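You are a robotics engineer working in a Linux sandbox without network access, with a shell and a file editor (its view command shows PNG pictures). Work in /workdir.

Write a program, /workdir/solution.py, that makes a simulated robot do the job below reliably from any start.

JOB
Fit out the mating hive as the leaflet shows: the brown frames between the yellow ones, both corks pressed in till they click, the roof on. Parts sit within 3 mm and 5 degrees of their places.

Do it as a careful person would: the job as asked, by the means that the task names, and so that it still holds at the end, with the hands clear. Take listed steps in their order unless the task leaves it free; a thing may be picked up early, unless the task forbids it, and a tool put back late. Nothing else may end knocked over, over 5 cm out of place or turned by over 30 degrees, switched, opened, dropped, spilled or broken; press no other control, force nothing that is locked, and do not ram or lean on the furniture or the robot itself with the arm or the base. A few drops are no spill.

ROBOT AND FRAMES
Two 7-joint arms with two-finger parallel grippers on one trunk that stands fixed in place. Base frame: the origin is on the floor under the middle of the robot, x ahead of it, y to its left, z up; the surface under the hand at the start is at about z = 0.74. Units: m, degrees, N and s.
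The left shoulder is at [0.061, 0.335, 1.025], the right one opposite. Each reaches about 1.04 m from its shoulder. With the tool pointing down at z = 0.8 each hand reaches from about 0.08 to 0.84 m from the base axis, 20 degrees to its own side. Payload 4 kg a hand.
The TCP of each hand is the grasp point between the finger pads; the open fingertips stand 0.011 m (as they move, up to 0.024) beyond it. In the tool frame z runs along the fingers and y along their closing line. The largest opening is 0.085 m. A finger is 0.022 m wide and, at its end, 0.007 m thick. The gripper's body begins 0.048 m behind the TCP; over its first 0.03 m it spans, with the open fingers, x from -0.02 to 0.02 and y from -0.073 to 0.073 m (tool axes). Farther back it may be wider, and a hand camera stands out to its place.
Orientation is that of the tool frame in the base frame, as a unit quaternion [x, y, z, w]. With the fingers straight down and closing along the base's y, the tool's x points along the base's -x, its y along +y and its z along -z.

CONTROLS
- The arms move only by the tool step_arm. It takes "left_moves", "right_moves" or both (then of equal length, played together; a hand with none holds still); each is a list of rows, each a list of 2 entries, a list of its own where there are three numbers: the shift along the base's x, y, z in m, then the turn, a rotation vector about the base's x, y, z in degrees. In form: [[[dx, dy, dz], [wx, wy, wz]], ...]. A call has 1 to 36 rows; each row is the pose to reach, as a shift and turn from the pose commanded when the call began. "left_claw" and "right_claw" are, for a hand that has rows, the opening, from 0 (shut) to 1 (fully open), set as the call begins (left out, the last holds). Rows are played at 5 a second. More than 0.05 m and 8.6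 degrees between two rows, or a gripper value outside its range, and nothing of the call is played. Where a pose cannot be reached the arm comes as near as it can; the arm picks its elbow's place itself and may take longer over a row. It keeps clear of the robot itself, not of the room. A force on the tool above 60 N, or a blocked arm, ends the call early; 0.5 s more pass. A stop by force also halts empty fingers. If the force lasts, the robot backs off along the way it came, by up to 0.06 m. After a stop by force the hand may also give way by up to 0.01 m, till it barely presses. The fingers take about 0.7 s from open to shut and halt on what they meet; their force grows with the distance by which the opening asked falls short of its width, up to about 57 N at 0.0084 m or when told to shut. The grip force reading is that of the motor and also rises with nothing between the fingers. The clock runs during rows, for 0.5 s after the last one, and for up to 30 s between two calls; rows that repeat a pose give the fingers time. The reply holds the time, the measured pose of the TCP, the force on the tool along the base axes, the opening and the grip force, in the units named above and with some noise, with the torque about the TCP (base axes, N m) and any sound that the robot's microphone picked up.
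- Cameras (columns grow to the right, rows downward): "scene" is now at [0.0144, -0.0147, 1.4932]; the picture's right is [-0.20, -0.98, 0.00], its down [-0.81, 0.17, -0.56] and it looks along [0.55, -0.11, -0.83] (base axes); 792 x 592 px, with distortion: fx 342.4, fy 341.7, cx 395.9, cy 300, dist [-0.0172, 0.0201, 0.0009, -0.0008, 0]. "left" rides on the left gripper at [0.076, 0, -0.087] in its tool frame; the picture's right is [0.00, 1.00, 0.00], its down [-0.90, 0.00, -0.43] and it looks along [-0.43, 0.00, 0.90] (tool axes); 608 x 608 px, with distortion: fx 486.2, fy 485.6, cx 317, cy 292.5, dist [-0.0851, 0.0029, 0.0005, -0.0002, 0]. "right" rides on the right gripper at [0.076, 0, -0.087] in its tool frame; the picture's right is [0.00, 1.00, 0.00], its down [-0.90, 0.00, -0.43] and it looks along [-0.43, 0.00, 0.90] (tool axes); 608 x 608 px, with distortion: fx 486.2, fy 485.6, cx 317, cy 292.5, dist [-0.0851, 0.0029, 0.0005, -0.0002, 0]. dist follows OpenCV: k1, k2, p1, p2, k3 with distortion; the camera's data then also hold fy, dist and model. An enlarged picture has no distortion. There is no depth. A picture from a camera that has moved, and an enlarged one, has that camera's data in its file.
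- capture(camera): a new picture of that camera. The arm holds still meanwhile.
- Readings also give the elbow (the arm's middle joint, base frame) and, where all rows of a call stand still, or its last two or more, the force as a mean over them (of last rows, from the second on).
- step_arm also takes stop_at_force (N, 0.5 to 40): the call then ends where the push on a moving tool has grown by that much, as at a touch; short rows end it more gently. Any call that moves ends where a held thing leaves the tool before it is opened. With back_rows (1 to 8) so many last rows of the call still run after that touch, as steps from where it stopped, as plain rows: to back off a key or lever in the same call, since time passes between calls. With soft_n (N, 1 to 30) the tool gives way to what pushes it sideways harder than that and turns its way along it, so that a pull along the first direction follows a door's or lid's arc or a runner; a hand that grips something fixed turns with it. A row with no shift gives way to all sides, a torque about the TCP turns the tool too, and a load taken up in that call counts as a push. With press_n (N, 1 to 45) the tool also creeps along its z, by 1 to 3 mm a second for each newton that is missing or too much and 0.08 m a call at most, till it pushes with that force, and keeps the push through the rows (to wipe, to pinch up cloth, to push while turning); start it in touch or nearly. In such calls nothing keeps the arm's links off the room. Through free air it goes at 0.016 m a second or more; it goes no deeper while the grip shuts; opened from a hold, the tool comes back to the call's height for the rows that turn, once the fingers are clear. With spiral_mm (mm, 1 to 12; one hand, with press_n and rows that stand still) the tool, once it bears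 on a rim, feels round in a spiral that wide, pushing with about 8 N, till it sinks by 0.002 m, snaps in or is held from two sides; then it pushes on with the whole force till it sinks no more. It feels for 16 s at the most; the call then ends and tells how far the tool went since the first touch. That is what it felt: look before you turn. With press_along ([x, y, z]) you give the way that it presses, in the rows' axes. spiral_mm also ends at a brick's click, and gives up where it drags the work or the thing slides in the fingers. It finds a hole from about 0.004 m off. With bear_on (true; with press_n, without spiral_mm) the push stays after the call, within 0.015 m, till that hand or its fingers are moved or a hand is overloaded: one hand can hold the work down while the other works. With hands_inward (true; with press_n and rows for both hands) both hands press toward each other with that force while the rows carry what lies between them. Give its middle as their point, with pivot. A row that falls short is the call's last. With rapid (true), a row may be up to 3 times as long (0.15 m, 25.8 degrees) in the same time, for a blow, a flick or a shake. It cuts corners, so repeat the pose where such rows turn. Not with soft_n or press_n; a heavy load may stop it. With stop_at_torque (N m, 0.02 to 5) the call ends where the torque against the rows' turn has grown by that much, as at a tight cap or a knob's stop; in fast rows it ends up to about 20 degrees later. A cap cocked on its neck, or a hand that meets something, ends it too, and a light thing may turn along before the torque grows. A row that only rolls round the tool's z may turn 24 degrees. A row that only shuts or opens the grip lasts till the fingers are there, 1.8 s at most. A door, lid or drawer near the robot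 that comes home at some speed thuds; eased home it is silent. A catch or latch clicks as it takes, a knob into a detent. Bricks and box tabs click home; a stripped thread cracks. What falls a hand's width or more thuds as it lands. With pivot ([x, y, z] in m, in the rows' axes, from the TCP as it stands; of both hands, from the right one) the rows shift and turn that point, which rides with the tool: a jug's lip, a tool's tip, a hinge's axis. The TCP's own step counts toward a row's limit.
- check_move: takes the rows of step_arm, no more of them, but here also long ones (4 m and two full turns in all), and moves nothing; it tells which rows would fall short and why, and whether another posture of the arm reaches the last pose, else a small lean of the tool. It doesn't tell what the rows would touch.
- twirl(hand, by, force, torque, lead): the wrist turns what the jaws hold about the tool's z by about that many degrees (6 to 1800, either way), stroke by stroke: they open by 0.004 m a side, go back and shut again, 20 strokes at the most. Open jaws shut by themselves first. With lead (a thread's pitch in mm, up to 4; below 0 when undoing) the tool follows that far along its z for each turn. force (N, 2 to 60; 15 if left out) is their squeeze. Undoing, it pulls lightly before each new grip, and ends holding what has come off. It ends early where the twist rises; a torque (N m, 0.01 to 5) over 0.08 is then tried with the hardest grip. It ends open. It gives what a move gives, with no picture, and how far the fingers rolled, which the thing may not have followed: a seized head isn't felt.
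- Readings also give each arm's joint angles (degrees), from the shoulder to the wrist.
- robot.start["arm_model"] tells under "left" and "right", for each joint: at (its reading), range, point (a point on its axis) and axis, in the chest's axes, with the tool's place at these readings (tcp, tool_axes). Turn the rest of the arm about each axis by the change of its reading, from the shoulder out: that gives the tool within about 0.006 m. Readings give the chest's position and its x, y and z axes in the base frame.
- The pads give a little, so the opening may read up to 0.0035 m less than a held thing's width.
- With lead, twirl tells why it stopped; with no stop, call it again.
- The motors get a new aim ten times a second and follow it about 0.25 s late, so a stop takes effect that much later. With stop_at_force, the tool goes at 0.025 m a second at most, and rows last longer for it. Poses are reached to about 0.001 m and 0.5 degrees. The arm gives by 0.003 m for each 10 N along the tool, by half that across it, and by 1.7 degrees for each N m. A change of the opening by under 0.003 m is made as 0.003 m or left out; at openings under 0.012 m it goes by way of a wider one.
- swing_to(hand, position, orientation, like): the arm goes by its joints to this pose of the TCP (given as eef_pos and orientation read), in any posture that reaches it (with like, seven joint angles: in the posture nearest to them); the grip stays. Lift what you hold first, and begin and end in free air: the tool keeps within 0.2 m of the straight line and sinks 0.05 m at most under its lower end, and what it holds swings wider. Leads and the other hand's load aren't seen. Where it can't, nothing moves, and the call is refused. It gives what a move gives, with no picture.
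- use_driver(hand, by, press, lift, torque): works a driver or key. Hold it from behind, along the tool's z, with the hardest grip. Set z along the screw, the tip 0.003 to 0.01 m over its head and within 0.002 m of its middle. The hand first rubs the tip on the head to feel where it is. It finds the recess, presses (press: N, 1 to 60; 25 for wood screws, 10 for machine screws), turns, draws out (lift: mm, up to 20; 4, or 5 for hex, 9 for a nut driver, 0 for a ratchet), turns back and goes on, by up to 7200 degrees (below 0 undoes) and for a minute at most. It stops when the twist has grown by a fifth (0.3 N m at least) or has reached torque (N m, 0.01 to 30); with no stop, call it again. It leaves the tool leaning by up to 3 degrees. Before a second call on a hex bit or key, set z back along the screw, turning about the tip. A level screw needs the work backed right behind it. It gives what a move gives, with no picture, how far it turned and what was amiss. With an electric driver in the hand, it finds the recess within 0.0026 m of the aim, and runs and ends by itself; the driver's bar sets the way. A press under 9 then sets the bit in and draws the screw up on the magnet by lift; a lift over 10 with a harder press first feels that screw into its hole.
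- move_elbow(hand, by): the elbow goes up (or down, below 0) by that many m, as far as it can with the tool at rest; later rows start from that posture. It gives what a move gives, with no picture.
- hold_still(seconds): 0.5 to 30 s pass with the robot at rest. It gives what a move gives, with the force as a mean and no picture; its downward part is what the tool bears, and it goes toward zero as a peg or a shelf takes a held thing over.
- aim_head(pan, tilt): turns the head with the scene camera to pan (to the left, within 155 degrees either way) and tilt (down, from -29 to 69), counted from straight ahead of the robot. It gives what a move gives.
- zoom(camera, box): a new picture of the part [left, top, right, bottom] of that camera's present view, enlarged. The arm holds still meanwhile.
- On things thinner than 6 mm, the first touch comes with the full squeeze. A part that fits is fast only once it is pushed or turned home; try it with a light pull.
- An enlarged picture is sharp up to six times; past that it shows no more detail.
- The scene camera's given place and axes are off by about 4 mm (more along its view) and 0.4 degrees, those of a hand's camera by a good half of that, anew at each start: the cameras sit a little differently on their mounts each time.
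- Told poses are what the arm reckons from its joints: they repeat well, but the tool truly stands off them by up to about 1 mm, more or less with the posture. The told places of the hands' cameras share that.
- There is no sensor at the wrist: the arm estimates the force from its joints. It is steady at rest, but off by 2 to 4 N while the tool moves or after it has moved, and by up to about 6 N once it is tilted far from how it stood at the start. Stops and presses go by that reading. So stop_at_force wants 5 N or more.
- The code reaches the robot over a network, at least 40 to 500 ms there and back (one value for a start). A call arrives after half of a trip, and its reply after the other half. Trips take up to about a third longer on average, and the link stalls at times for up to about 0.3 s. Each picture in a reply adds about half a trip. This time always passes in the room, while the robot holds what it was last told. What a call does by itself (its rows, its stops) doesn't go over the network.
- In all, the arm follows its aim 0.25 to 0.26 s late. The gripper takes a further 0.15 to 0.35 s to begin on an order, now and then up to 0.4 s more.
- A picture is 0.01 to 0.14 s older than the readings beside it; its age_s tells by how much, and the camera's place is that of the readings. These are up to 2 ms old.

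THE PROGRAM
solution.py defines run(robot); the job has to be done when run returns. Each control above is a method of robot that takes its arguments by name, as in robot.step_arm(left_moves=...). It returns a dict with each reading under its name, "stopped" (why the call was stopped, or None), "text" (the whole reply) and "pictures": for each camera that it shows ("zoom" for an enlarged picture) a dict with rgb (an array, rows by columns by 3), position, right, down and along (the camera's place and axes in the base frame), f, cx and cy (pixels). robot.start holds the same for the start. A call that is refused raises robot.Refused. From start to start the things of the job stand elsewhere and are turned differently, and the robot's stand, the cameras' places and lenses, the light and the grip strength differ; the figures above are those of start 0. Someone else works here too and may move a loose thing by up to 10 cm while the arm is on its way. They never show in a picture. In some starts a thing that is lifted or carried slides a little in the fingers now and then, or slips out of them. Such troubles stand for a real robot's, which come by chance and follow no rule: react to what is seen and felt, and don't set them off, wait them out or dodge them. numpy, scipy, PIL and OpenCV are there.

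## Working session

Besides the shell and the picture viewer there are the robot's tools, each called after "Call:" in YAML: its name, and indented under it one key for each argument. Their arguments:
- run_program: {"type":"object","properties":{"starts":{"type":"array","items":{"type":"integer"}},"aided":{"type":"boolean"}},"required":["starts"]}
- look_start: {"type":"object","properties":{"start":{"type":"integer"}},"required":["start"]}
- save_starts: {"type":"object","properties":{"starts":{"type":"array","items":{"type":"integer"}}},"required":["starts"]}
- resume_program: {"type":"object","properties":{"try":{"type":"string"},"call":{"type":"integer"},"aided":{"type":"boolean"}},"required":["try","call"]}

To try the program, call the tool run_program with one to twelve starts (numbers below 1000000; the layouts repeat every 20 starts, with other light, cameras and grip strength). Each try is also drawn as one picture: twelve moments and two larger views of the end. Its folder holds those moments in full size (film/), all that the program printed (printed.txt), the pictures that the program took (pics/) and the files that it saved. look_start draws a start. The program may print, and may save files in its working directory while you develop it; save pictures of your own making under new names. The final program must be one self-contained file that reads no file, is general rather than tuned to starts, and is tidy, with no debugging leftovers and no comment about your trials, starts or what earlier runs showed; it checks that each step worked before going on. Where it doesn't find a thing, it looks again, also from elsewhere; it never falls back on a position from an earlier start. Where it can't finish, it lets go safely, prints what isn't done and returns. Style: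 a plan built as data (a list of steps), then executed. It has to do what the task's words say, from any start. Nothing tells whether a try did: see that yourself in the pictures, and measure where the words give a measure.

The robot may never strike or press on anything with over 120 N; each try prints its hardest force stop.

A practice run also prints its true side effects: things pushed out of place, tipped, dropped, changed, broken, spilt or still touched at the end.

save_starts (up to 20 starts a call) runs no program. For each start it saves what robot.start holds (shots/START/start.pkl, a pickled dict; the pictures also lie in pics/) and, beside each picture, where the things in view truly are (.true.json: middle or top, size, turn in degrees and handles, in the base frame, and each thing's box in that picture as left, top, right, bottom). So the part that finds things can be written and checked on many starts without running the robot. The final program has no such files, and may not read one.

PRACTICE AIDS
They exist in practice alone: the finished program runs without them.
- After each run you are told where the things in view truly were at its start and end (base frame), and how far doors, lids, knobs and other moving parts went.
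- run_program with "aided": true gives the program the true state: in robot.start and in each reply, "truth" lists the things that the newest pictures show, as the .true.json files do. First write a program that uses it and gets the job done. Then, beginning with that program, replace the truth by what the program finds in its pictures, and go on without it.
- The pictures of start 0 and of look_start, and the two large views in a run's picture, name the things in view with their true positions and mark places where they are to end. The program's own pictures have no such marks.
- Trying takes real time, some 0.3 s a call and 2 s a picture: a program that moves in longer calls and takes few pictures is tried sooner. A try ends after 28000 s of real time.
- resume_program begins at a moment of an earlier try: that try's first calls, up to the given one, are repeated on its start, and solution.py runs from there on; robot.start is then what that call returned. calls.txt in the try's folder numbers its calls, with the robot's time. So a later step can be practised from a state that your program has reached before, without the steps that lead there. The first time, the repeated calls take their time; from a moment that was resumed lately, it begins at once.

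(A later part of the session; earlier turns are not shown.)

```bash
cd /workdir && cat src/55_route.py
```

```text
# ---------------------------------------------------------------------------------------------
# Choosing hands, grasps and ways
# ---------------------------------------------------------------------------------------------

CARRYING_HEIGHT = TABLE + 0.15
HANDY_SPOT = np.array([0.4, 0.0])
MEETING_POINT = (0.42, 0.0, 1.04)
MEETING_TURNS = [turn("z", yaw) @ turn("y", lean) for lean in (0, -30, 30) for yaw in (0, 30, -30)]
DROPS = (2 * MM, 4 * MM, 6 * MM)
LETTING_GO = 4
SLIDE_LENGTHS, LEEWAY = (0.035, 0.07, 0.1), 0.04
STANDOFF = shift(z=-25 * MM)


@dataclass(eq=False)
class Option:
    """One hand and grasp for a part at one place.

    The hand comes down from `rise` above and goes the last bit along its fingers; in a snug place it goes straight
    up and down, and barely opens.  It treats the part as if it stood at `place @ alike`: turned so that it looks
    the same, or swivelled.
    """
    hand: Hand
    grasp: Grasp
    part: Thing
    place: np.ndarray
    alike: np.ndarray
    rise: float = 0.0
    obstacles: list = ()
    snug: bool = False
    swivel: float = 0.0
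    drop: float = 0.0

    @property
    def tool(self):
        return self.place @ self.alike @ self.grasp.tool

    @property
    def hover(self):
        return self.tool if self.snug else self.tool @ STANDOFF

    @property
    def opening(self):
        """The gap (mm) with which the fingers come or go."""
        hold = self.grasp.hold
        return hold.width + (LETTING_GO if self.snug else hold.play + 0.55 * abs(self.swivel))

    @property
    def in_hand(self):
        """The part's pose in the tool's frame once the fingers have shut."""
        return inverse(self.grasp.askew(np.clip(self.swivel, -8, 8)) @ self.grasp.tool)

    def spans(self, gap):
        """Whether shut fingers that stand so far apart have the part between them."""
        hold = self.grasp.hold
        return not hold.squeeze or -min(2.5, hold.squeeze / 2) < gap / MM - hold.width < 2.5 + min(abs(self.swivel), 12) / 2

    @cached_property
    def strain(self):
        tool = self.tool
        lean = np.degrees(np.arccos(np.clip(-tool[2, 2], -1, 1)))
        if lean > 72:
            return np.inf
        return (self.grasp.cost / 2 + abs(self.swivel) / 15 + (max(lean - 15, 0) / 60) ** 2
                + max(self.hand.strain(raised(tool, height)) for height in (0, self.rise)))

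    @cached_property
    def crowding(self):
        """A cost for the lack of room round the hand; infinite where it would strike something."""
        def room(T, obstacles=self.obstacles):
            return clearance(gripper(T, self.opening), obstacles)

        def cost(tight, enough):
            return 1.5 * max(0.0, 1 - tight / enough) ** 2

        hand, itself = gripper(self.tool, self.opening), [(self.part.shape, self.place)]
        floor = TABLE + (2 if self.grasp.hold.squeeze == np.inf else -1) * MM
        if lowest(hand) < floor or lowest(hand[1:]) < TABLE + 6 * MM or clearance(hand[1:], itself) < 3 * MM:
            return np.inf
        tight = room(self.tool)
        if tight < 1 * MM and not self.snug:
            return np.inf
        above = min(room(raised(self.tool, height)) for height in (0.02, 0.05, 0.1))
        if not self.snug:
            above = min(above, *(room(raised(self.hover, height)) for height in (0.0, 0.04, 0.09)))
            if min(room(raised(self.hover, height), itself) for height in (0.015, 0.04, 0.07)) < 1 * MM:
                return np.inf
        tight = min(above, tight)
        if not self.snug or tight > 1 * MM:
            return cost(tight, 10 * MM) if tight > 1 * MM else np.inf
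        self.drop = next((drop for drop in DROPS if room(raised(self.tool, drop)) > 0), DROPS[-1])
        tight = min(above, room(raised(self.tool, self.drop)))
        return self.drop / (8 * MM) + cost(tight, 3 * MM) if tight > -1.5 * MM else np.inf


@dataclass(eq=False)
class Carry:
    """One hand and grasp for a part in free air.  It counts as crowded unless it leads onward."""
    hand: Hand
    grasp: Grasp
    strain: float = 0.0
    onward: callable = bool

    @cached_property
    def crowding(self):
        return 0.0 if self.onward(self) else np.inf


def options(part, place, hands, obstacles, grasps, rise=None, snug=False):
    """The ways to take a part from a pose or, given a rise, to put it there."""
    taking = rise is None
    rise = max(0.1, CARRYING_HEIGHT - lowest([(part.shape, place)])) if taking else rise
    found = [Option(hand, grasp, part, place, alike @ grasp.askew(swivel) if swivel else alike, rise, obstacles, snug, swivel)
             for hand, grasp, alike in itertools.product(hands, grasps, part.kind.turns)
             for swivel in (grasp.hold.swivels if taking else (0,))]
    return [option for option in found if option.strain < np.inf]


@dataclass(order=True)
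class Route:
    """How a part is taken or is held, and what is done with it next."""
    cost: float = 20.0
    first: object = field(default=None, compare=False)
    then: object = field(default=None, compare=False)


def cheapest(firsts, thens, toll, to_beat, handing_over=False):
    """The best route from one of the first options to one of the others.  Room is worked out only where it may matter."""
    firsts, thens = (sorted(some, key=lambda option: option.strain) for some in (firsts, thens))
    for first in firsts:
        for then in thens:
            cost = toll + first.strain + then.strain
            if cost >= to_beat.cost:
                break
            if handing_over:
                suits = first.hand is not then.hand and first.grasp.tool[:3, 2] @ then.grasp.tool[:3, 2] < 0.6
            else:
                suits = first.hand is then.hand and first.grasp is then.grasp
            if not suits:
                continue
            if first.crowding == np.inf:
                break
            cost += first.crowding + then.crowding
            if handing_over and cost < to_beat.cost:
                cost += awkwardness(first.hand, first.grasp, then.hand, then.grasp)
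            to_beat = min(to_beat, Route(cost, first, then))
    return to_beat


def meeting(giver, held, taker, wanted, point):
    """The strain and the pose with which one hand offers a part to the other: both lean toward it, each from its side."""
    a, b = held.tool[:3, 2], wanted.tool[:3, 2]
    halfway = unit([a + b - 0.02 * held.tool[:3, 0], a - b])
    upright = pose(rotation=Rotation.align_vectors([(0, 0, -1), (0, -giver.side, 0)], halfway)[0].as_matrix())
    offers = []
    for number, variant in enumerate(MEETING_TURNS):
        T = pose(point) @ variant @ upright @ pose(-wanted.pinch[:3, 3])
        strain = giver.strain(T @ held.tool @ STANDOFF) + taker.strain(T @ wanted.tool @ STANDOFF)
        if strain < np.inf:
            strain += sum(max(hand.strain(T @ grasp.tool @ shift(z=-back)) for back in (0, 0.08))
                          for hand, grasp in ((giver, held), (taker, wanted)))
        offers.append((strain / 2 + 0.3 * np.sqrt(number), number, T))
    return min(offers)[::2]


@lru_cache(maxsize=None)
def awkwardness(giver, held, taker, wanted):
    """A cost for passing a part from one grasp to another; infinite where the hands would touch."""
    room = min(clearance(gripper(held.tool, held.hold.width + held.hold.play * giving),
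                         gripper(wanted.tool, wanted.hold.width + wanted.hold.play * (not giving))) for giving in (0, 1))
    if room < 1 * MM:
        return np.inf
    return meeting(giver, held, taker, wanted, MEETING_POINT)[0] + max(0.0, 1 - room / (8 * MM))


def meeting_place(giver, held, taker, wanted, part, obstacles):
    """Where a part changes hands: low, and over free table if the arms allow."""
    def cost(point):
        strain, T = meeting(giver, held, taker, wanted, point)
        bodies = [(part.shape, T)] + gripper(T @ held.tool, 60) + gripper(T @ wanted.tool, 60)
        if strain == np.inf or lowest(bodies) < TABLE + 0.05 or clearance(bodies, obstacles, fine=False) < 29 * MM:
            return np.inf, T
        below = min(shape.hull_distance(apply(inverse(U), [(*point[:2], TABLE + 0.01)]))[0] for shape, U in obstacles)
        return strain + 4 * (point[2] - TABLE) + 8 * max(0.0, 0.12 - below) + np.linalg.norm(point[:2] - part.middle[:2]), T

    points = itertools.product((0.38, 0.45, 0.52), (-0.16, -0.08, 0.0, 0.08, 0.16), (0.88, 0.96, 1.04, 1.1))
    least, T = min((cost(np.array(point)) for point in points), key=lambda offer: offer[0])
    return T if least < np.inf else meeting(giver, held, taker, wanted, MEETING_POINT)[1]


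def free_spots(part, attitude, obstacles, area):
    """Poses on the table, well apart, at which there is room for a part in an attitude; the handiest first."""
    spots = [np.array((x, y)) for x in np.arange(0.26, 0.72, 0.02) for y in np.arange(-0.5, 0.5, 0.02)
             if (area[:, :2] @ (x, y) + area[:, 2]).max() < 0.02]
    given = []
    for spot in sorted(spots, key=lambda spot: np.linalg.norm(spot - HANDY_SPOT) + np.linalg.norm(spot - part.middle[:2]) / 2):
        T = shift(*spot, TABLE) @ attitude
        if all(np.linalg.norm(spot - other) > 0.08 for other in given):
            if clearance([(part.shape, T)], obstacles, fine=False) > 22 * MM:
                given.append(spot)
                yield T


def route(part, hands, obstacles, area):
    """The best way to bring a part to its seat: by one hand, from hand to hand, or by way of the table.

    If there is none, it is at least taken out of its spot, to be laid down in a better one.
    """
    def passes_on(carry):
        return cheapest([Carry(carry.hand, carry.grasp)], puts, 0.0, Route(5.0), handing_over=True).then

    kind = part.kind
    puts = options(part, part.seat.pose, hands, obstacles, kind.grasps, part.seat.way_in[0][2] * MM, snug=True)
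    if part.held:
        takes = [Carry(part.carrier, part.carrier.grip.grasp)]
    else:
        takes = options(part, part.pose, hands, obstacles, kind.all_grasps)
    easiest = next((take for take in sorted(takes, key=lambda take: take.strain) if take.crowding < np.inf), None)
    if easiest is None:
        return Route()
    best = cheapest(takes, puts, 0.0, Route() if part.held else Route(18.0, easiest, easiest))
    best = cheapest(takes, puts, 3.0, best, handing_over=True)
    if kind.stands and best.cost > 3.5:
        stops = []
        for yaw in range(0, kind.symmetry or 1, 45):
            for spot in itertools.islice(free_spots(part, turn("z", yaw), obstacles, area), 4):
                if cheapest(options(part, spot, hands, obstacles, kind.grasps), puts, 0.0, Route(2.5)).then:
                    stops += options(part, spot, hands, obstacles, kind.all_grasps, 0.06)
        best = cheapest(takes, stops, 3.5, best)
        best = cheapest(takes, stops, 7.0, best, handing_over=True)
    if best.cost > 7.0:
        carries = [Carry(hand, grasp, grasp.cost / 2, passes_on) for hand in hands for grasp in kind.all_grasps]
        best = cheapest(takes, carries, 7.0, best, handing_over=True)
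    return best


@dataclass
class Slide:
    """A move of a thing over the table: a shift, and a turn about its middle."""
    thing: Thing
    along: np.ndarray
    degrees: float = 0.0

    def motion(self, share=1.0):
        middle = self.thing.middle
        return pose(middle + share * self.along) @ turn("z", share * self.degrees) @ pose(-middle)

    def best_option(self, hands, obstacles):
        """The hand and grasp that suit this slide best, or None."""
        def cost(option):
            tools = [self.motion(share) @ option.tool for share in np.linspace(0, 1, 7)]
            strain = max(option.hand.strain(T) for T in tools + [raised(tools[-1], 0.08)])
            if strain == np.inf or min(clearance(gripper(T, option.opening), obstacles) for T in tools[2::2]) < 5 * MM:
                return np.inf
            return option.strain + option.crowding + strain

        thing = self.thing
        grasps = [grasp for hold in thing.kind.drags for grasp in hold.grasps()] or thing.kind.grasps
        offers = [(cost(option), option) for option in options(thing, thing.pose, hands, obstacles, grasps)]
        least, option = min(offers, key=lambda offer: offer[0], default=(np.inf, None))
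        return option if least < np.inf else None


def slides(part, things, farthest):
    """The slides that may let a hand get at a part, each with a cost: of the part itself, or of a neighbour."""
    if part.flat and part.kind.drags:
        inward = heading(HANDY_SPOT - part.middle[:2])
        for length, degrees in itertools.product((0.0,) + SLIDE_LENGTHS + (0.16,), (0, 45, -45, 90, -90, 135, -135)):
            for turned in (0, 45, -45, 90, -90) if length else (0,):
                cost = 20 * length + abs(degrees) / 90 + abs(turned) / 90
                yield cost, Slide(part, length * turn("z", inward + turned)[:3, 0], degrees)
    for thing in things:
        if thing.flat and thing.kind.holds and thing.shape.hull_distance(apply(inverse(thing.pose), part.middle[None]))[0] < 0.2:
            for length, turned in itertools.product(SLIDE_LENGTHS, (0, 25, -25, 50, -50, 75, -75, 100, -100)):
                along = length * turn("z", heading(thing.middle - part.middle) + turned)[:3, 0]
                if thing.seat or np.linalg.norm(thing.slid + along) <= farthest:
                    yield 1 + 30 * length + abs(turned) / 200, Slide(thing, along)


def make_room(part, hands, things, laden, area, farthest):
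    """The best slide after which a part has a route, with the option for making it."""
    best = Route()
    for toll, slide in sorted(slides(part, things, farthest), key=lambda offer: offer[0]):
        if best.cost < toll + 7:
            break
        thing = slide.thing
        rest = placed(other for other in things if thing not in other.stack)
        beside = rest + placed([part] if thing is not part else [])
        start, shape = thing.offset, laden(thing)
        room = [clearance([(shape, slide.motion(share) @ start)], beside, fine=False) for share in np.linspace(0, 1, 5)]
        if min(room[1:]) < min(room[0], 6 * MM) - 1e-6 or not (option := slide.best_option(hands, rest)):
            continue
        thing.offset = slide.motion() @ start
        cost = route(part, hands, placed(things), area).cost + toll
        thing.offset = start
        best = min(best, Route(cost, option, slide))
    return best


def way(hand, goal, load, obstacles):
    """Stops that lead to a goal: straight up, across at a height that clears everything, and straight down."""
    def room(T):
        bodies = gripper(T, hand.gap / MM) + [(shape, T @ offset) for shape, offset in load]
        return min(lowest(bodies) - TABLE, clearance(bodies, obstacles, fine=False))

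    def lifted(T, height):
        T = raised(T, max(0.0, height - T[2, 3]))
        inward = shift(*unit(np.r_[(hand.shoulder - T[:3, 3])[:2], 0]) * 0.02)
        for _ in range(6):
            T = inward @ T if hand.strain(T) == np.inf else T
        return T

    start = hand.aim
    for margin, height in itertools.product((20 * MM, 6 * MM), np.arange(min(start[2, 3], goal[2, 3]), 1.22, 0.03)):
        first, last = lifted(start, height), lifted(goal, height)
        crossing = [first] + hand.line(first, last, 0.03, 12)
        if all(hand.reaches(T) for T in crossing[1:]) and all(room(T) > margin for T in crossing):
            return [first, last, goal]
    raise Trouble(f"no clear way for the {hand.name} hand")
```

```bash
cd /workdir && cat src/58_bench.py
```

```text
# ---------------------------------------------------------------------------------------------
# Keeping track of the table
# ---------------------------------------------------------------------------------------------

COARSE, FINE = (4.0, 2.0, 1.0, 0.5, 0.3), (1.5, 0.8, 0.4, 0.3)
WHOLE_TABLE = ((0.17, -0.68), (1.0, 0.7))
SURVEY = [((x, y, TABLE + 0.05), radius) for x, radius in ((0.33, 0.22), (0.72, 0.25)) for y in (0.44, 0, -0.44)]
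TOUR = [(x, y, TABLE) for x in (0.69, 0.4) for y in (0.0, 0.38, -0.38)]
SCENE_NUDGE, HAND_NUDGE = (1.0, 1.0, 1.5, 0.05, 0.05, 0.05), (0.4, 0.4, 0.4, 0.04, 0.04, 0.04)
SCENE_MOUNT, HAND_MOUNT = (4, 4, 7, 0.4, 0.4, 0.4), (3, 3, 4, 0.3, 0.3, 0.3)


def around(point, reach):
    return np.array(point[:2]) - reach, np.array(point[:2]) + reach


class Bench:
    """The things on the table, and the ways of seeing where they are."""

    def __init__(self, rig, things):
        self.rig, self.things = rig, things
        self.area = None

    def others(self, *but, even_lost=False):
        """The things whose places are known, without the given ones and what those bear."""
        return [thing for thing in self.things if thing.known and not set(but) & set(thing.stack)
                and (even_lost or not any(bearer.lost for bearer in thing.stack))]

    def laden(self, thing):
        """The shape of a thing together with all that it bears."""
        def solids(bearer, T):
            return [solid for part in self.things if part.carrier is bearer and not part.lost
                    for solid in [s.unpainted_at(T @ part.offset) for s in part.shape.solids] + solids(part, T @ part.offset)]

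        load = solids(thing, np.eye(4))
        return Shape(thing.shape.solids + load) if load else thing.shape

    def travel(self, hand, goal):
        """Take a hand and its load to a pose in free air, over everything else."""
        if np.any(np.array(apart(hand.aim, goal)) > (2 * MM, 1)):
            load = [thing for thing in self.things if thing.carrier is hand]
            obstacles = placed(self.others(*load, even_lost=True))
            hand.move(*way(hand, goal, [(thing.shape, thing.offset) for thing in load], obstacles))

    def park(self, *but):
        """Get the hands out of the way, except the given ones."""
        for hand in self.rig.hands:
            if hand not in but and apart(hand.pose, hand.home)[0] > 0.02:
                self.travel(hand, hand.home)
                if hand.grip is None:
                    hand.swing_home()

    def overlook(self, point, distance, hand=None, side=0):
        """A picture of a point from above, by the given hand or else by the nearest empty one."""
        def vantage(tilt, turned):
            T = pointing_down(heading(point - hand.shoulder) + turned, tilt)
            return pose(point - apply(T @ CAMERA_IN_TOOL, (0, 0, distance))) @ T

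        point = np.array(point)
        hand = hand or min(self.rig.hands, key=lambda h: (h.grip is not None, np.linalg.norm(point - h.shoulder)))
        stances = [(abs(tilt - 12) / 40 + abs(less) / 60, vantage(tilt, side * (1 - less / 90)))
                   for tilt in range(-4, 50, 8) for less in (0, 30, 60)]
        self.park(hand)
        self.travel(hand, min(stances, key=lambda stance: stance[0] + hand.strain(stance[1]))[1])
        if hand.grip is None and hand.gap < FULL_GAP - 5 * MM:
            hand.set_gap(FULL_GAP)
        return self.rig.capture(hand.name)

    def overview(self):
        self.park()
        return self.rig.capture("scene")

    def survey(self):
        self.park()
        return [self.rig.zoom(point, radius) for point, radius in SURVEY]

    def measure(self, things, views, tolerances=FINE, more=()):
        """Fit things to views.  Gives the evidence for each."""
        for view in views:
            view.nudge = np.eye(4)
        unknowns = [thing.unknown() for thing in things] + list(more)
        unknowns += [Unknown(view, "nudge", SCENE_NUDGE if view.camera == "scene" else HAND_NUDGE) for view in views]
        rest = [thing for thing in self.others() if thing not in things]
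        matches = fit(things, views, unknowns, rest, tolerances)
        return [evidence(thing, views, [t for t in rest + things if t is not thing], [m for m in matches if m.thing is thing])
                for thing in things]

    def best_fit(self, things, views, guesses):
        """Fit things from each guess (the first thing's pose, tolerances) until one is beyond doubt; keep the best."""
        start, results = [thing.offset for thing in things], []
        for T, tolerances in guesses:
            for thing, offset in zip(things, start):
                thing.offset = offset
            things[0].pose = T
            results.append((self.measure(things, views, tolerances), [thing.pose for thing in things]))
            if min(results[-1][0]) > BEYOND_DOUBT:
                break
        scores, poses = max(results, key=lambda result: sum(result[0]))
        scores = [score + BENEFIT_OF_DOUBT * isinstance(thing.carrier, Thing) for thing, score in zip(things, scores)]
        for thing, T, offset, score in zip(things, poses, start, scores):
            thing.offset = offset
            if score > CONVINCING:
                thing.pose = T
        return scores

    def search(self, thing, views, patch, change=None):
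        return Search(thing, self.laden(thing), views, self.others(thing), patch, change)

    def accept(self, thing, sighting, better_than=CONVINCING):
        """Take a thing to be where it was sighted, if the evidence is good enough.  Tells whether it is."""
        if sighting.score > better_than:
            thing.carrier, thing.offset, thing.lie, thing.lost = None, sighting.pose, sighting.lie, False
        return sighting.score > better_than

    def confirm(self, thing, views):
        """Measure a thing, and what it rests in, in fresh views; if it has been moved, search round about."""
        things = thing.stack[::-1]
        base = things[0]
        scores = self.best_fit(things, views, [(base.pose, FINE), (base.pose, COARSE)])
        if scores[0] < BEYOND_DOUBT and base.flat:
            sighting = self.search(base, views[:1], around(base.middle, 0.13)).on_table([base.lie])
            if self.accept(base, sighting, max(CONVINCING, scores[0] + 0.08)):
                scores = self.best_fit(things, views, [(base.pose, FINE)])
        if scores[-1] < CONVINCING:
            doubtful = next(t for t, score in zip(things, scores) if score < CONVINCING)
            doubtful.lost = True
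            raise Trouble(f"the {doubtful.name} is not where it was")

    def sight(self, thing, views, fresh, patch, change, hints=()):
        """The best sighting of a thing in a patch: where it has been or belongs, on the table, or leaning anywhere."""
        search = self.search(thing, views, patch, change)
        best = max(search.at([base.pose @ offset for base, offset in thing.haunts], likely=True),
                   *(search.on_table(thing.kind.lies if thing.seat else [thing.lie], [view]) for view in fresh))
        if best.score > BEYOND_DOUBT or not thing.seat:
            return best
        return max(best, search.at(hints), *(search.anyhow(view) for view in fresh))

    def look_for(self, thing, point, change):
        """Look for a thing round a point, and then closely at what may be it.  Gives the best sighting."""
        point = np.array([*point[:2], TABLE + 0.04])
        self.park()
        views = [self.rig.zoom(point, 0.22), self.overlook(point, 0.44)]
        for other in self.others(thing):
            if other.flat and np.linalg.norm(other.middle - point) < 0.25:
                self.best_fit([other], views, [(other.pose, FINE), (other.pose, COARSE)])
        sighting = self.sight(thing, views, views, around(point, 0.18), change)
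        if sighting.score < FAINT:
            return sighting
        middle = apply(sighting.pose, thing.shape.middle)
        views.append(self.overlook(middle, 0.26 + thing.shape.radius / 2, side=70))
        return self.sight(thing, views, views[-1:], around(middle, 0.04), change, [sighting.pose])

    def recover(self, thing):
        """Find a thing that has fallen, been moved or is hidden: at the likely places first, then everywhere."""
        def elsewhere():
            lies = thing.kind.lies if thing.known and thing.seat else thing.kind.lies[:1]
            sighting = self.search(thing, self.survey(), WHOLE_TABLE, change).on_table(lies)
            if sighting.score > FAINT:
                yield sighting.pose[:3, 3]
            yield from (other.middle for other in self.others(thing) if other.kind in (HIVE, HOLDER))
            yield from TOUR

        likely, change, best = [thing.middle] if thing.known else [], None, Sighting()
        if thing.backdrop:
            before, former = thing.backdrop
            change = Change(before, self.overview(), (thing.shape, former), placed(self.others(thing)))
            likely = list(itertools.islice(change.centres(thing.shape.radius), 3)) + likely
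        for number, point in enumerate(likely):
            if best.score < PLAIN and all(np.linalg.norm((point - other)[:2]) > 0.08 for other in likely[:number]):
                best = max(best, self.look_for(thing, point, change))
        if not self.accept(thing, best) and not any(self.accept(thing, self.look_for(thing, p, change)) for p in elsewhere()):
            raise Trouble(f"the {thing.name} is nowhere to be seen")

    def locate(self, things, views):
        """Find things as they are laid out: with the scene camera, or else with the hands' cameras."""
        def missing():
            return [thing for thing in things if thing.lost or not thing.known]

        for thing in missing():
            self.accept(thing, self.search(thing, views, WHOLE_TABLE).on_table(thing.kind.lies[:1]))
        for point in TOUR:
            if missing():
                view = self.overlook(point, 0.46)
                for thing in missing():
                    self.accept(thing, self.search(thing, [view], around(point, 0.28)).on_table(thing.kind.lies[:1]))

    def calibrate(self, hand, hive):
        """Learn how a hand's camera truly sits, from three sides of the hive."""
        views = [self.overlook(hive.middle, 0.34, hand, side) for side in (-75, 0, 75)]
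        learn_cast(views, self.others())
        mount, results = views[0].mount, []
        for start in (hive.pose, hive.pose @ turn("z", 180)):
            hive.pose, mount.error = start, np.eye(4)
            self.measure([hive], views, (8.0, 6.0) + COARSE, [Unknown(mount, "error", HAND_MOUNT)])
            results.append((min(self.measure([hive], [view], FINE[-1:])[0] for view in views), hive.pose, mount.error))
        score, hive.pose, mount.error = max(results, key=lambda result: result[0])
        if score < CONVINCING:
            hive.lost, mount.error = True, np.eye(4)
            raise Trouble("the hive is not where it was")

    def calibrate_scene(self, hive):
        """Learn how the scene camera truly sits, now that the hands have measured the hive."""
        self.park()
        view = self.rig.zoom(hive.middle, 0.15)
        view.mount.error = np.eye(4)
        matches = fit([hive], [view], [Unknown(view.mount, "error", SCENE_MOUNT)], self.others(hive), (8.0, 6.0) + COARSE)
        if evidence(hive, [view], self.others(hive), matches) < CONVINCING or apart(np.eye(4), view.mount.error)[1] > 1.5:
            hive.lost, view.mount.error = True, np.eye(4)
            raise Trouble("the hive is not where it was")

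    def tell_apart(self, frames, views):
        """Give the frames, brown ones first, the places in the holder at which their labels are least yellow."""
        def blueness(offset):
            label = apply(frames[0].carrier.pose @ offset, [(0, y * MM, 102 * MM) for y in range(-15, 16, 5)])
            view = min(views, key=lambda v: np.abs(v.project(label[3]) / v.size - 0.5).max())
            return np.median(view.tint(view.colours(view.project(label)[None]))[0, :, 1])

        for frame, offset in zip(frames, sorted((frame.offset for frame in frames), key=blueness, reverse=True)):
            frame.offset = offset
```

```bash
cd /workdir && cat src/60_handling.py
```

```text
# ---------------------------------------------------------------------------------------------
# Taking, passing on and fitting parts
# ---------------------------------------------------------------------------------------------

SIDESTEPS = ((0, 0), (0, 0), (0.8, 0), (-0.8, 0), (0, 1), (0, -1))
SLIDES = [shift(x * MM, 0, z * MM) @ turn("y", angle) for x, z, angle in
          ((0, 0, 0), (0, 5, 0), (0, 0, 7), (0, 0, -7), (5, 0, 0), (-5, 0, 0), (0, 5, 14), (0, 5, -14))]


@dataclass(eq=False)
class Seat:
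    """Where a part belongs, in or on a base, and the points above it (mm) at which it is lined up.

    The part may have to be pressed till it clicks, and it may cover another one, which then has to sit right.
    """
    base: Thing
    offset: np.ndarray
    way_in: tuple
    awaits_click: bool = False
    covers: Thing = None

    @property
    def pose(self):
        return self.offset if self.base is None else self.base.pose @ self.offset

    def miss(self, part):
        """How far a part is from this seat: the distance of its middle, and the angle."""
        angle = min(apart(self.pose @ alike, part.pose)[1] for alike in part.kind.turns)
        if not part.kind.symmetry:
            angle = np.degrees(np.arccos(min(1.0, self.pose[:3, 2] @ part.pose[:3, 2])))
        return np.linalg.norm(apply(self.pose, part.shape.middle) - part.middle), angle

    def is_close_to(self, part):
        distance, angle = self.miss(part)
        return distance < 6 * MM and angle < 8

    def is_filled_by(self, part):
        if part.kind is CORK:
            return self.is_close_to(part) and not self.awaits_click
        distance, angle = self.miss(part)
        return distance < 2.6 * MM and angle < 4


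class Fitter:
    """Moves one part at a time from wherever it is to its seat."""

    def __init__(self, rig, bench):
        self.rig, self.bench = rig, bench
        self.astray = {}

    def advance(self, part):
        """Make the next move that brings a part nearer to being fitted."""
        seat = part.seat
        astray = [thing for thing, made_room_for in self.astray.items() if made_room_for.fitted]
        needed = [thing for bearer in astray + [seat.base, part] for thing in bearer.stack[::-1]]
        lost = [thing for thing in needed if thing.lost or thing.offset is None]
        busy = [hand for hand in self.rig.hands if hand.grip and hand.grip.part is not part]
        if busy:
            self.set_aside(busy[0])
        elif lost:
            self.bench.recover(lost[0])
        elif astray and not part.held and (way_back := self.way_back(astray[0])):
            self.slide(*way_back, self.astray[astray[0]])
        elif part.carrier is None and seat.is_close_to(part):
            part.pass_to(seat.base)
            self.bench.confirm(part, [self.bench.overlook(part.middle, 0.33), self.rig.zoom(part.middle, 0.15)])
        elif seat.awaits_click and not part.held and seat.is_close_to(part):
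            self.press(part)
        else:
            self.carry_on(part)

    def carry_on(self, part):
        bench, hands = self.bench, self.rig.hands
        best = route(part, hands, placed(bench.others(part)), bench.area)
        if best.then is None and part.held:
            return self.set_aside(part.carrier)
        if best.cost > 12 and not part.held:
            farthest = LEEWAY if part.kind in (BOARD, CORK, ROOF) else 0.11
            better = make_room(part, hands, bench.others(part), bench.laden, bench.area, farthest)
            if better.cost < best.cost - 2:
                return self.slide(better.first, better.then, part)
        if best.then is None:
            part.lost = True
            raise Trouble("no hand can bring it to its place")
        try:
            if not part.held:
                self.take(best.first)
            elif best.then.hand is not part.carrier:
                self.hand_over(part, best.then.hand, best.then.grasp)
            elif best.then.snug:
                self.put(best.then, part.seat)
            else:
                self.put(best.then, Seat(None, best.then.place, ((0, 0, best.then.rise / MM), (0, 0, 15))))
        except Trouble:
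            failed = (best.then if part.held else best.first).grasp
            for grasp in part.kind.all_grasps:
                grasp.cost += 0.5 * (grasp.hold is failed.hold) + 0.5 * (grasp is failed)
            raise

    def way_back(self, thing):
        """The option and the slide that bring a thing back, as far as there is room, to where it stood."""
        obstacles = placed(self.bench.others(thing))
        for short in (0.0, 0.015, 0.03):
            slide = Slide(thing, short * unit(thing.slid) - thing.slid)
            if clearance([(self.bench.laden(thing), slide.motion() @ thing.pose)], obstacles, fine=False) > 4 * MM:
                if option := slide.best_option(self.rig.hands, obstacles):
                    return option, slide

    def slide(self, option, slide, for_part):
        """Take hold of a thing, or bear on it, and draw it over the table."""
        hand, thing = option.hand, option.part
        self.close_on(option)
        try:
            goal = slide.motion() @ hand.aim
            if option.grasp.hold.squeeze:
                hand.feel(goal, force=25)
            else:
                hand.wipe(goal)
        finally:
            thing.pass_to(None)
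            thing.slid = thing.slid + (thing.pose - option.place)[:3, 3]
            self.astray.pop(thing, None)
            if thing.seat is None and np.linalg.norm(thing.slid) > LEEWAY:
                self.astray[thing] = for_part
            self.let_go(option)
        self.inspect(thing, hand)

    def back_off(self):
        """After trouble: note what has slipped, and lift the hands clear."""
        for hand in self.rig.hands:
            if hand.grip and not hand.holding:
                self.forget(hand)
            load = placed([hand.grip.part]) if hand.grip else []
            lift = CARRYING_HEIGHT - lowest(gripper(hand.pose, hand.gap / MM) + load)
            if lift > 0:
                hand.follow(hand.line(hand.aim, raised(hand.aim, lift), 0.015))

    def forget(self, hand):
        """Note that a part has left a hand and will have to be looked for."""
        part, hand.grip = hand.grip.part, None
        part.pass_to(None)
        part.lost = True

    def set_aside(self, hand):
        """Lay a part down gently on a free spot of the table, as it hangs in the hand."""
        part = hand.grip.part
        attitude = lying(part.shape, -part.pose[2, :3])
        attitude = pose(rotation=part.pose[:3, :3] @ attitude[:3, :3].T) @ attitude
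        obstacles = placed(self.bench.others(part))
        for yaw in (0, 45, -45, 90, -90):
            for spot in free_spots(part, turn("z", yaw) @ attitude, obstacles, self.bench.area):
                tool = spot @ inverse(part.offset)
                if hand.strain(tool) < np.inf and clearance(gripper(tool, FULL_GAP / MM), obstacles) > 10 * MM:
                    self.bench.park(hand)
                    self.bench.travel(hand, raised(tool, 0.04))
                    hand.feel(raised(tool, -10 * MM))
                    option = hand.grip
                    self.forget(hand)
                    return self.let_go(option)
        raise Trouble(f"there is no room to lay the {part.name} down")

    def take(self, option):
        part = option.part
        rise, haunt = 0.04 if part.flat else option.rise, (part.carrier, part.offset)
        self.close_on(option)
        if haunt[0]:
            part.haunts.append(haunt)
        option.hand.lift(rise)
        self.require_hold(option.hand)

    def close_on(self, option):
        """Bring a hand to a thing, looking on the way, and shut the fingers on it."""
        hand, part = option.hand, option.part
        before = self.bench.overview()
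        hand.set_gap(option.opening * MM)
        self.bench.travel(hand, raised(option.hover, option.rise - 0.025))
        planned = option.place
        for near in (False, True):
            if near and hand.feel(option.hover):
                raise Trouble("the hand met something on its way down")
            self.bench.confirm(part, [self.rig.capture(hand.name)])
            if np.any(np.array(apart(planned, part.pose)) > (12 * MM, 8)):
                raise Trouble("it lies elsewhere than was thought")
            option.place = part.pose
        part.backdrop = before, part.pose
        try:
            if hand.feel(option.hover @ shift(z=1 * MM), option.tool) and apart(hand.pose, option.tool)[0] > 2 * MM:
                raise Trouble("the fingers met something on their way down")
            self.pinch(option)
        except Trouble:
            hand.move(option.hover, step=0.01)
            raise

    def let_go(self, option):
        """Open the fingers a little, draw them out and lift the hand."""
        hand = option.hand
        hand.grip = None
        hand.set_gap(option.opening * MM)
        if not option.snug:
            hand.move(hand.aim @ STANDOFF, step=0.01)
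        hand.lift(0.08)

    def pinch(self, option):
        hand, part = option.hand, option.part
        hand.set_gap(max(0.0, option.grasp.hold.width - option.grasp.hold.squeeze) * MM)
        if not option.spans(hand.gap):
            hand.set_gap(option.opening * MM)
            raise Trouble("the fingers did not close on it")
        hand.grip, part.carrier, part.offset = option, hand, option.in_hand

    def require_hold(self, hand):
        if not hand.holding:
            raise Trouble("it slipped out of the fingers")

    def see_held(self, part, views, bases=()):
        """Measure how a part sits in the fingers, along with what it is to go into."""
        self.require_hold(part.carrier)
        pinch = part.carrier.grip.grasp.pinch
        guesses = [(part.pose, FINE)] + [(part.pose @ pinch @ slide @ inverse(pinch), COARSE) for slide in SLIDES]
        if self.bench.best_fit([part], views, guesses)[0] < CONVINCING:
            raise Trouble("it cannot be made out between the fingers")
        if bases:
            self.bench.confirm(bases[0], views[::-1])
            self.bench.best_fit(list(bases[::-1]) + [part], views, [(bases[-1].pose, FINE[1:])])

    def hand_over(self, part, taker, grasp):
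        giver = part.carrier
        held = giver.grip.grasp
        meet = meeting_place(giver, held, taker, grasp, part, placed(self.bench.others(part)))
        self.bench.park(giver)
        self.bench.travel(giver, meet @ held.tool)
        self.see_held(part, [self.rig.capture(giver.name), self.rig.zoom(part.middle, 0.1)])
        giver.move(meet @ inverse(part.offset))
        receive = Option(taker, grasp, part, meet, np.eye(4))
        taker.set_gap(receive.opening * MM)
        self.bench.travel(taker, receive.tool @ shift(z=-0.08))
        try:
            taker.move(receive.tool @ shift(z=-0.03), step=0.02)
            self.see_held(part, [self.rig.capture(hand.name) for hand in (giver, taker)])
            receive.place = part.pose
            if taker.feel(receive.tool @ shift(z=-0.029), receive.tool):
                raise Trouble("the hands met")
            self.require_hold(giver)
            self.pinch(receive)
        except Trouble:
            taker.move(taker.aim @ shift(z=-0.08), step=0.02)
            raise
        giver.grip = None
        giver.set_gap((held.hold.width + held.hold.play) * MM)
        giver.move(giver.aim @ shift(z=-0.07), step=0.015)
        self.bench.park(taker)
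        self.require_hold(taker)

    def put(self, option, seat):
        hand, part = option.hand, option.part

        def tool(point):
            return seat.pose @ pose(np.array(point) * MM) @ option.alike @ inverse(part.offset)

        def line_up(point):
            below = seat.covers if seat.covers and point == seat.way_in[0] else seat.base
            bases = below.stack if below else []
            for _ in range(3):
                views = [self.rig.capture(hand.name), self.rig.zoom((part.middle + seat.pose[:3, 3]) / 2, 0.15)]
                self.see_held(part, views, bases)
                distance, angle = apart(hand.pose @ part.offset, tool(point) @ part.offset)
                if apart(planned, seat.pose)[0] > 15 * MM or not all(base.fitted for base in bases[:-1]):
                    raise Trouble(f"the {bases[0].name} has shifted")
                if distance < 3 * MM and angle < 2:
                    return
                hand.move(tool(point), step=0.01)

        planned = seat.pose
        self.bench.park(hand)
        self.bench.travel(hand, tool(seat.way_in[0]))
        bottom = option.drop / MM - 0.5
        for point, following in zip(seat.way_in, seat.way_in[1:] + ((0, 0, bottom),)):
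            for sidestep in SIDESTEPS:
                line_up(point)
                start, goal = (tool(np.add(p, (*sidestep, 0))) for p in (point, following))
                if not hand.feel(start, start, goal) or (hand.pose - goal)[2, 3] < (7 if seat.awaits_click else 2) * MM:
                    break
                self.require_hold(hand)
                hand.lift((start - hand.aim)[2, 3])
            else:
                raise Trouble("it does not go in")
        self.require_hold(hand)
        part.carrier = seat.base
        part.pose, part.lie = seat.pose @ option.alike, np.eye(4)
        self.let_go(option)
        self.inspect(part, hand)

    def press(self, part):
        """Push a part down with shut fingertips, harder and harder, until it clicks."""
        def touch(hand, side, tilt):
            top = apply(part.pose, (0, 0, part.shape.high[2]))
            return pose(top) @ pointing_down(heading(top - hand.shoulder) + side, tilt) @ shift(z=-fingertip(0.0))

        def cost(stance):
            T = touch(*stance)
            return stance[0].strain(T) + abs(stance[2]) / 10 + np.hypot(*np.divide(apart(stance[0].aim, T), (0.3, 90)))

        stance = min(itertools.product(self.rig.hands, range(-120, 121, 15), (0, 10, -10, 20, -20)), key=cost)
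        hand = stance[0]
        self.bench.park(hand)
        self.bench.travel(hand, raised(touch(*stance), 0.07))
        self.inspect(part, hand)
        hand.set_gap(0.0)
        hand.move(raised(touch(*stance), 12 * MM), step=0.02)
        self.rig.sounds = ""
        hand.feel(raised(touch(*stance), -8 * MM))
        for _ in range(12):
            if "snap" in self.rig.sounds or "click" in self.rig.sounds or hand.force > 50:
                break
            hand.follow([raised(hand.aim, -depth * MM) for depth in (1, 2, 2)])
        clicked = "snap" in self.rig.sounds or "click" in self.rig.sounds
        hand.lift((touch(*stance) - hand.aim)[2, 3] + 0.06)
        hand.set_gap(FULL_GAP)
        self.inspect(part, hand)
        part.seat.awaits_click = not clicked and (part.pose - part.seat.pose)[2, 3] > 1.0 * MM

    def inspect(self, part, hand):
        """Measure a part that has been let go, with the camera of a hand above it and with the scene camera."""
        self.bench.confirm(part, [self.rig.capture(hand.name), self.rig.zoom(part.middle, 0.15)])
```

```bash
cd /workdir && ls runs | tr '\n' ' '; cat dev/harness.py; cat dev/drop.py; cat dev/lg.sh; df -h . | tail -1; du -sh runs
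```

```text
002_start1 003_start1 004_start1 005_start1 006_start0 006_start16 006_start6 007_start1 007_start10 007_start13 007_start14 007_start17 007_start19 007_start3 007_start5 007_start7 008_start1 009_start0 009_start1 009_start3 010_start0 010_start2 010_start4 010_start5 010_start6 010_start7 010_start8 010_start9 011_start0 011_start14 011_start2 011_start6 012_start10 012_start19 012_start4 012_start5 012_start7 012_start8 013_start1 013_start11 013_start12 013_start3 014_start13 014_start15 015_start0 015_start3 015_start6 016_start0 016_start3 016_start6 017_start3 018_start3 019_start0 019_start3 019_start6 

# ===== development harness (not part of the final program) =====
import pickle, time, traceback, builtins
LOG = []; FITS = []; PICS = []; TRUTH = {}; STATE = {}
TRUE_NAME = {"hive": "mating hive", "roof": "hive roof", "feeder": "syrup feeder", "float": "feeder float", "first cork": "feed hole cork",
             "second cork": "feed hole cork", "first brown frame": "comb frame", "second brown frame": "comb frame",
             "first yellow frame": "foundation frame", "second yellow frame": "foundation frame"}
def log(*a): LOG.append(" ".join(str(x) for x in a))
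def print(*a):
    log("PRINT", *a); builtins.print("[%d]" % STATE.get("calls", 0), " ".join(a).split("stopped in row")[0][:60], "slip" * ("left the tool" in a[0]))
def f1(v, k=1): return "(" + ",".join(("%." + str(k) + "f") % x for x in v) + ")"
_call = Rig.call
def call(self, control, **kw):
    before = {h.name: h.aim for h in self.hands}
    try: r = _call(self, control, **kw)
    except Trouble as t:
        log("REFUSED", t); raise
    STATE["calls"] = STATE.get("calls", 0) + 1
    if r.get("truth") and r.get("pictures"):
        tr = r["truth"]; tr = tr.get("things", tr) if isinstance(tr, dict) else tr
        TRUTH["now"] = tr
    s = "#%d t%.0f %s" % (STATE["calls"], self.reading["time_s"], control)
    if control == "step_arm":
        h = [h for h in self.hands if h.name + "_moves" in kw][0]; rows = kw[h.name + "_moves"]
        goal = pose(before[h.name][:3, 3] + rows[-1][0], Rotation.from_rotvec(rows[-1][1], degrees=True).as_matrix() @ before[h.name][:3, :3])
        s = s[:-8] + "%s n%d d%s %s at%s err%s %.1fdeg F%s gap%.1f" % (h.name[0].upper(), len(rows), f1(np.array(rows[-1][0]) / MM), " ".join("%s=%s" % (k.split("_")[-1], np.round(v, 2)) for k, v in kw.items() if "moves" not in k),
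             f1(h.pose[:3, 3] / MM, 0), f1((h.pose - goal)[:3, 3] / MM), apart(h.pose, goal)[1], f1(h.read("wrist_force"), 0), h.gap / MM)
        if len(rows) > 3 and np.linalg.norm(rows[-1][0]) > 0.1: s += " j" + f1(h.read("joint angles"), 0)
        if r["stopped"]: s += " STOP " + str(r["stopped"])
        extra = {k: v for k, v in r.items() if not k.startswith(("left", "right", "chest", "head")) and k not in ("time_s", "stopped", "text", "pictures", "truth") and not k.startswith("stopped")}
        if extra: s += " " + str(extra)
        if "press_n" in kw and not STATE.get("told"): STATE["told"] = 1; s += "\n" + r["text"]
    elif control == "hold_still" and kw["seconds"] == 0.5 or control in ("capture", "zoom"): return r
    else: s += " " + str(kw.get("camera", kw.get("hand", "")))
    log(s); return r
Rig.call = call
_view = Rig.view
def view(self, camera, picture):
    v = _view(self, camera, picture); v.index = len(PICS)
    PICS.append(dict(camera=camera, call=STATE["calls"], reading={k: x for k, x in self.reading.items() if k not in ("pictures", "text")}, truth=TRUTH.get("now")))
    return v
Rig.view = view
def off_truth(t):
    c = [x for x in TRUTH.get("now") or [] if x["name"] == TRUE_NAME.get(t.name, t.name)]
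    if not c: return ""
    x = min(c, key=lambda x: np.linalg.norm(np.array(x["centre"]) - t.middle))
    return " e" + f1((t.middle - x["centre"]) / MM) + ("/%.1f" % (wrap(2 * (heading(t.pose[:, 0]) - x["yaw"])) / 2) if t.kind.symmetry else "")
_measure = Bench.measure
def snapshot(bench): return [(t.name, t.pose, getattr(t.carrier, "name", None), t.lie) for t in bench.things if t.known]
def measure(self, things, views, tolerances=FINE, more=()):
    before = [t.pose for t in things]; snap = snapshot(self)
    sc = _measure(self, things, views, tolerances, more)
    FITS.append(dict(names=[t.name for t in things], before=snap, state=snapshot(self), views=[(v.index, v.nudge, v.mount.error, v.mount.cast) for v in views]))
    def one(t, b, s):
        out = "%s %.2f mv%.1f/%.1f%s" % (t.name, s, np.linalg.norm(apply(b, t.shape.middle) - t.middle) / MM, apart(b, t.pose)[1], off_truth(t))
        if t.held:
            g = t.carrier.grip.grasp; six = twist(inverse(g.pinch) @ g.tool @ t.offset @ g.pinch)
            out += " inhand" + f1(np.r_[six[:3] / MM, np.degrees(six[3:])])
        return out
    log("   fit%d tol%g" % (len(FITS) - 1, tolerances[0]), " | ".join(one(*x) for x in zip(things, before, sc)))
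    return sc
Bench.measure = measure
_change = Change.__init__
def change_init(self, before, after, former, known):
    _change(self, before, after, former, known); self.record = (before.index, after.index, former[1])
    log("   change", "%.0f marks" % (self.weight * len(self.marks)), *[f1(c / MM, 0) for c in itertools.islice(self.centres(former[0].radius), 3)])
Change.__init__ = change_init
_bsearch = Bench.search
def bsearch(self, thing, views, patch, change=None):
    s = _bsearch(self, thing, views, patch, change); s.name = thing.name; s.number = len(FITS)
    FITS.append(dict(names=[thing.name], before=snapshot(self), state=snapshot(self), patch=patch, change=change and change.record, haunts=[b.pose @ o for b, o in thing.haunts if b.known], views=[(v.index, v.nudge, v.mount.error, v.mount.cast) for v in views]))
    return s
Bench.search = bsearch
def _tell_search(name):
    inner = getattr(Search, name)
    def outer(self, *a, **k):
        t0 = time.process_time(); r = inner(self, *a, **k); where = ""
        if r.pose is not None:
            t = Thing(self.name, self.kind); t.offset = r.pose
            where = f1(t.middle / MM, 0) + " yaw %.0f up" % heading(r.pose[:, 0]) + f1(r.pose[2, :3], 2) + off_truth(t)
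            FITS[self.number].setdefault("found", []).append((name, r.score, r.pose))
        if r.score > 0.1 or name == "anyhow": log("   search%d" % self.number, name, self.name, "%.2f" % r.score, where, "%.1fs" % (time.process_time() - t0))
        return r
    setattr(Search, name, outer)
for _n in ("at", "on_table", "anyhow"): _tell_search(_n)
_advance = Fitter.advance
def advance(self, part):
    log("=====", part.name, "cpu %.0f" % time.process_time()); _advance(self, part)
    if part.known and part.seat.base.known and part.carrier is part.seat.base:
        log("===== done", part.name, part.fitted, "miss %.1f mm %.1f deg" % (part.seat.miss(part)[0] / MM, part.seat.miss(part)[1]))
Fitter.advance = advance
_route = route
def route(*a):
    r = _route(*a); STATE["route"] = r; return r
def _tell(name):
    inner = getattr(Fitter, name)
    def outer(self, o, *a):
        log("  >", name, o.part.name, o.hand.name, "cost %.1f" % STATE["route"].cost, o.grasp.hold.point, "tilt %.0f strain %.1f crowd %.1f drop %.0f swivel %d" % (np.degrees(np.arccos(-o.tool[2, 2].clip(-1, 1))), o.strain, o.__dict__.get("crowding", -1), o.drop / MM, o.swivel))
        return inner(self, o, *a)
    setattr(Fitter, name, outer)
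_tell("take"); _tell("put"); _tell("slide")
def _tell2(name):
    inner = getattr(Fitter, name)
    def outer(self, *a):
        log("  >", name); return inner(self, *a)
    setattr(Fitter, name, outer)
for _n in ("hand_over", "set_aside", "press"): _tell2(_n)
_run = run
def run(robot):
    t0 = time.process_time()
    try: _run(robot)
    except Exception:
        builtins.print('CRASH', traceback.format_exc()[-200:] if "dev stop" not in traceback.format_exc() else "(dev stop)"); log(traceback.format_exc())
    finally:
        log("cpu %.0f s" % (time.process_time() - t0))
        open("log.txt", "w").write("\n".join(LOG) + "\n")
        pickle.dump(dict(fits=FITS, pics=PICS), open("fits.pkl", "wb"))


# ===== dev only: let go of parts on the way, to practise recovery =====
DROP_P = 0.5; DROPPED = set(); DROP_ONLY = None; DROP_TABLE = False; STOP_AFTER = None
_move = Hand.move
def move(self, *goals, step=0.04):
    if "rng" not in STATE: STATE["rng"] = np.random.default_rng(int(time.time() * 1000) % 2 ** 32)
    rng = STATE["rng"]
    if self.grip and len(goals) == 3 and self.grip.part.name not in DROPPED and (not DROP_ONLY or self.grip.part.name in DROP_ONLY):
        if rng.random() < DROP_P:
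            part = self.grip.part; DROPPED.add(part.name)
            if DROP_TABLE:
                b = STATE["bench"]; att = lying(part.shape, -part.pose[2, :3]); att = pose(rotation=part.pose[:3, :3] @ att[:3, :3].T) @ att
                spots = [raised(s, 0.06) @ turn("y", rng.choice([-25, 25])) @ inverse(part.offset) for s in itertools.islice(free_spots(part, att, placed(b.others(part)), b.area), 4)]
                b.travel(self, min(spots, key=lambda T: self.strain(T) + 3 * rng.random())); poses = []; k = 0
            else:
                stops = [self.aim, *goals]
                poses = [T for a, b in zip(stops, stops[1:]) for T in self.line(a, b, step)]
                k = int(rng.integers(1, max(2, len(poses) - 1)))
            if not k or not self.follow(poses[:k])["stopped"]:
                self.follow(poses[k:k + 3] or [self.aim], **{self.name + "_claw": min(1.0, (self.gap + 0.015) / FULL_GAP)})
                self.set_gap(self.gap); self.follow([self.aim] * 4); self.set_gap(0.0)
            raise Trouble("DEV DROP")
    return _move(self, *goals, step=step)
Hand.move = move
_advance3 = Fitter.advance
def advance(self, part):
    STATE["bench"] = self.bench; names = [s.part for s in PLAN]
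    if STOP_AFTER and names.index(part.name) > names.index(STOP_AFTER): raise SystemError("dev stop")
    _advance3(self, part)
Fitter.advance = advance
#!/bin/bash
# lg.sh RUN FROMCALL LINES [width]: log from a call on
awk -v c="$2" -v n="$3" '/^#/{k=substr($1,2)+0; if(k>=c) f=1} f&&!/swing_to/{print; if(++m>=n) exit}' /workdir/runs/$1/log.txt | sed -e 's/; the commanded pose is now the measured one//; s/the force on the tool changed by as much as was asked/force/; s/stopped in row/row/' | cut -c1-${4:-170}
/dev/vda        252G  4.3G   77G   6% /
2.6G	runs
```

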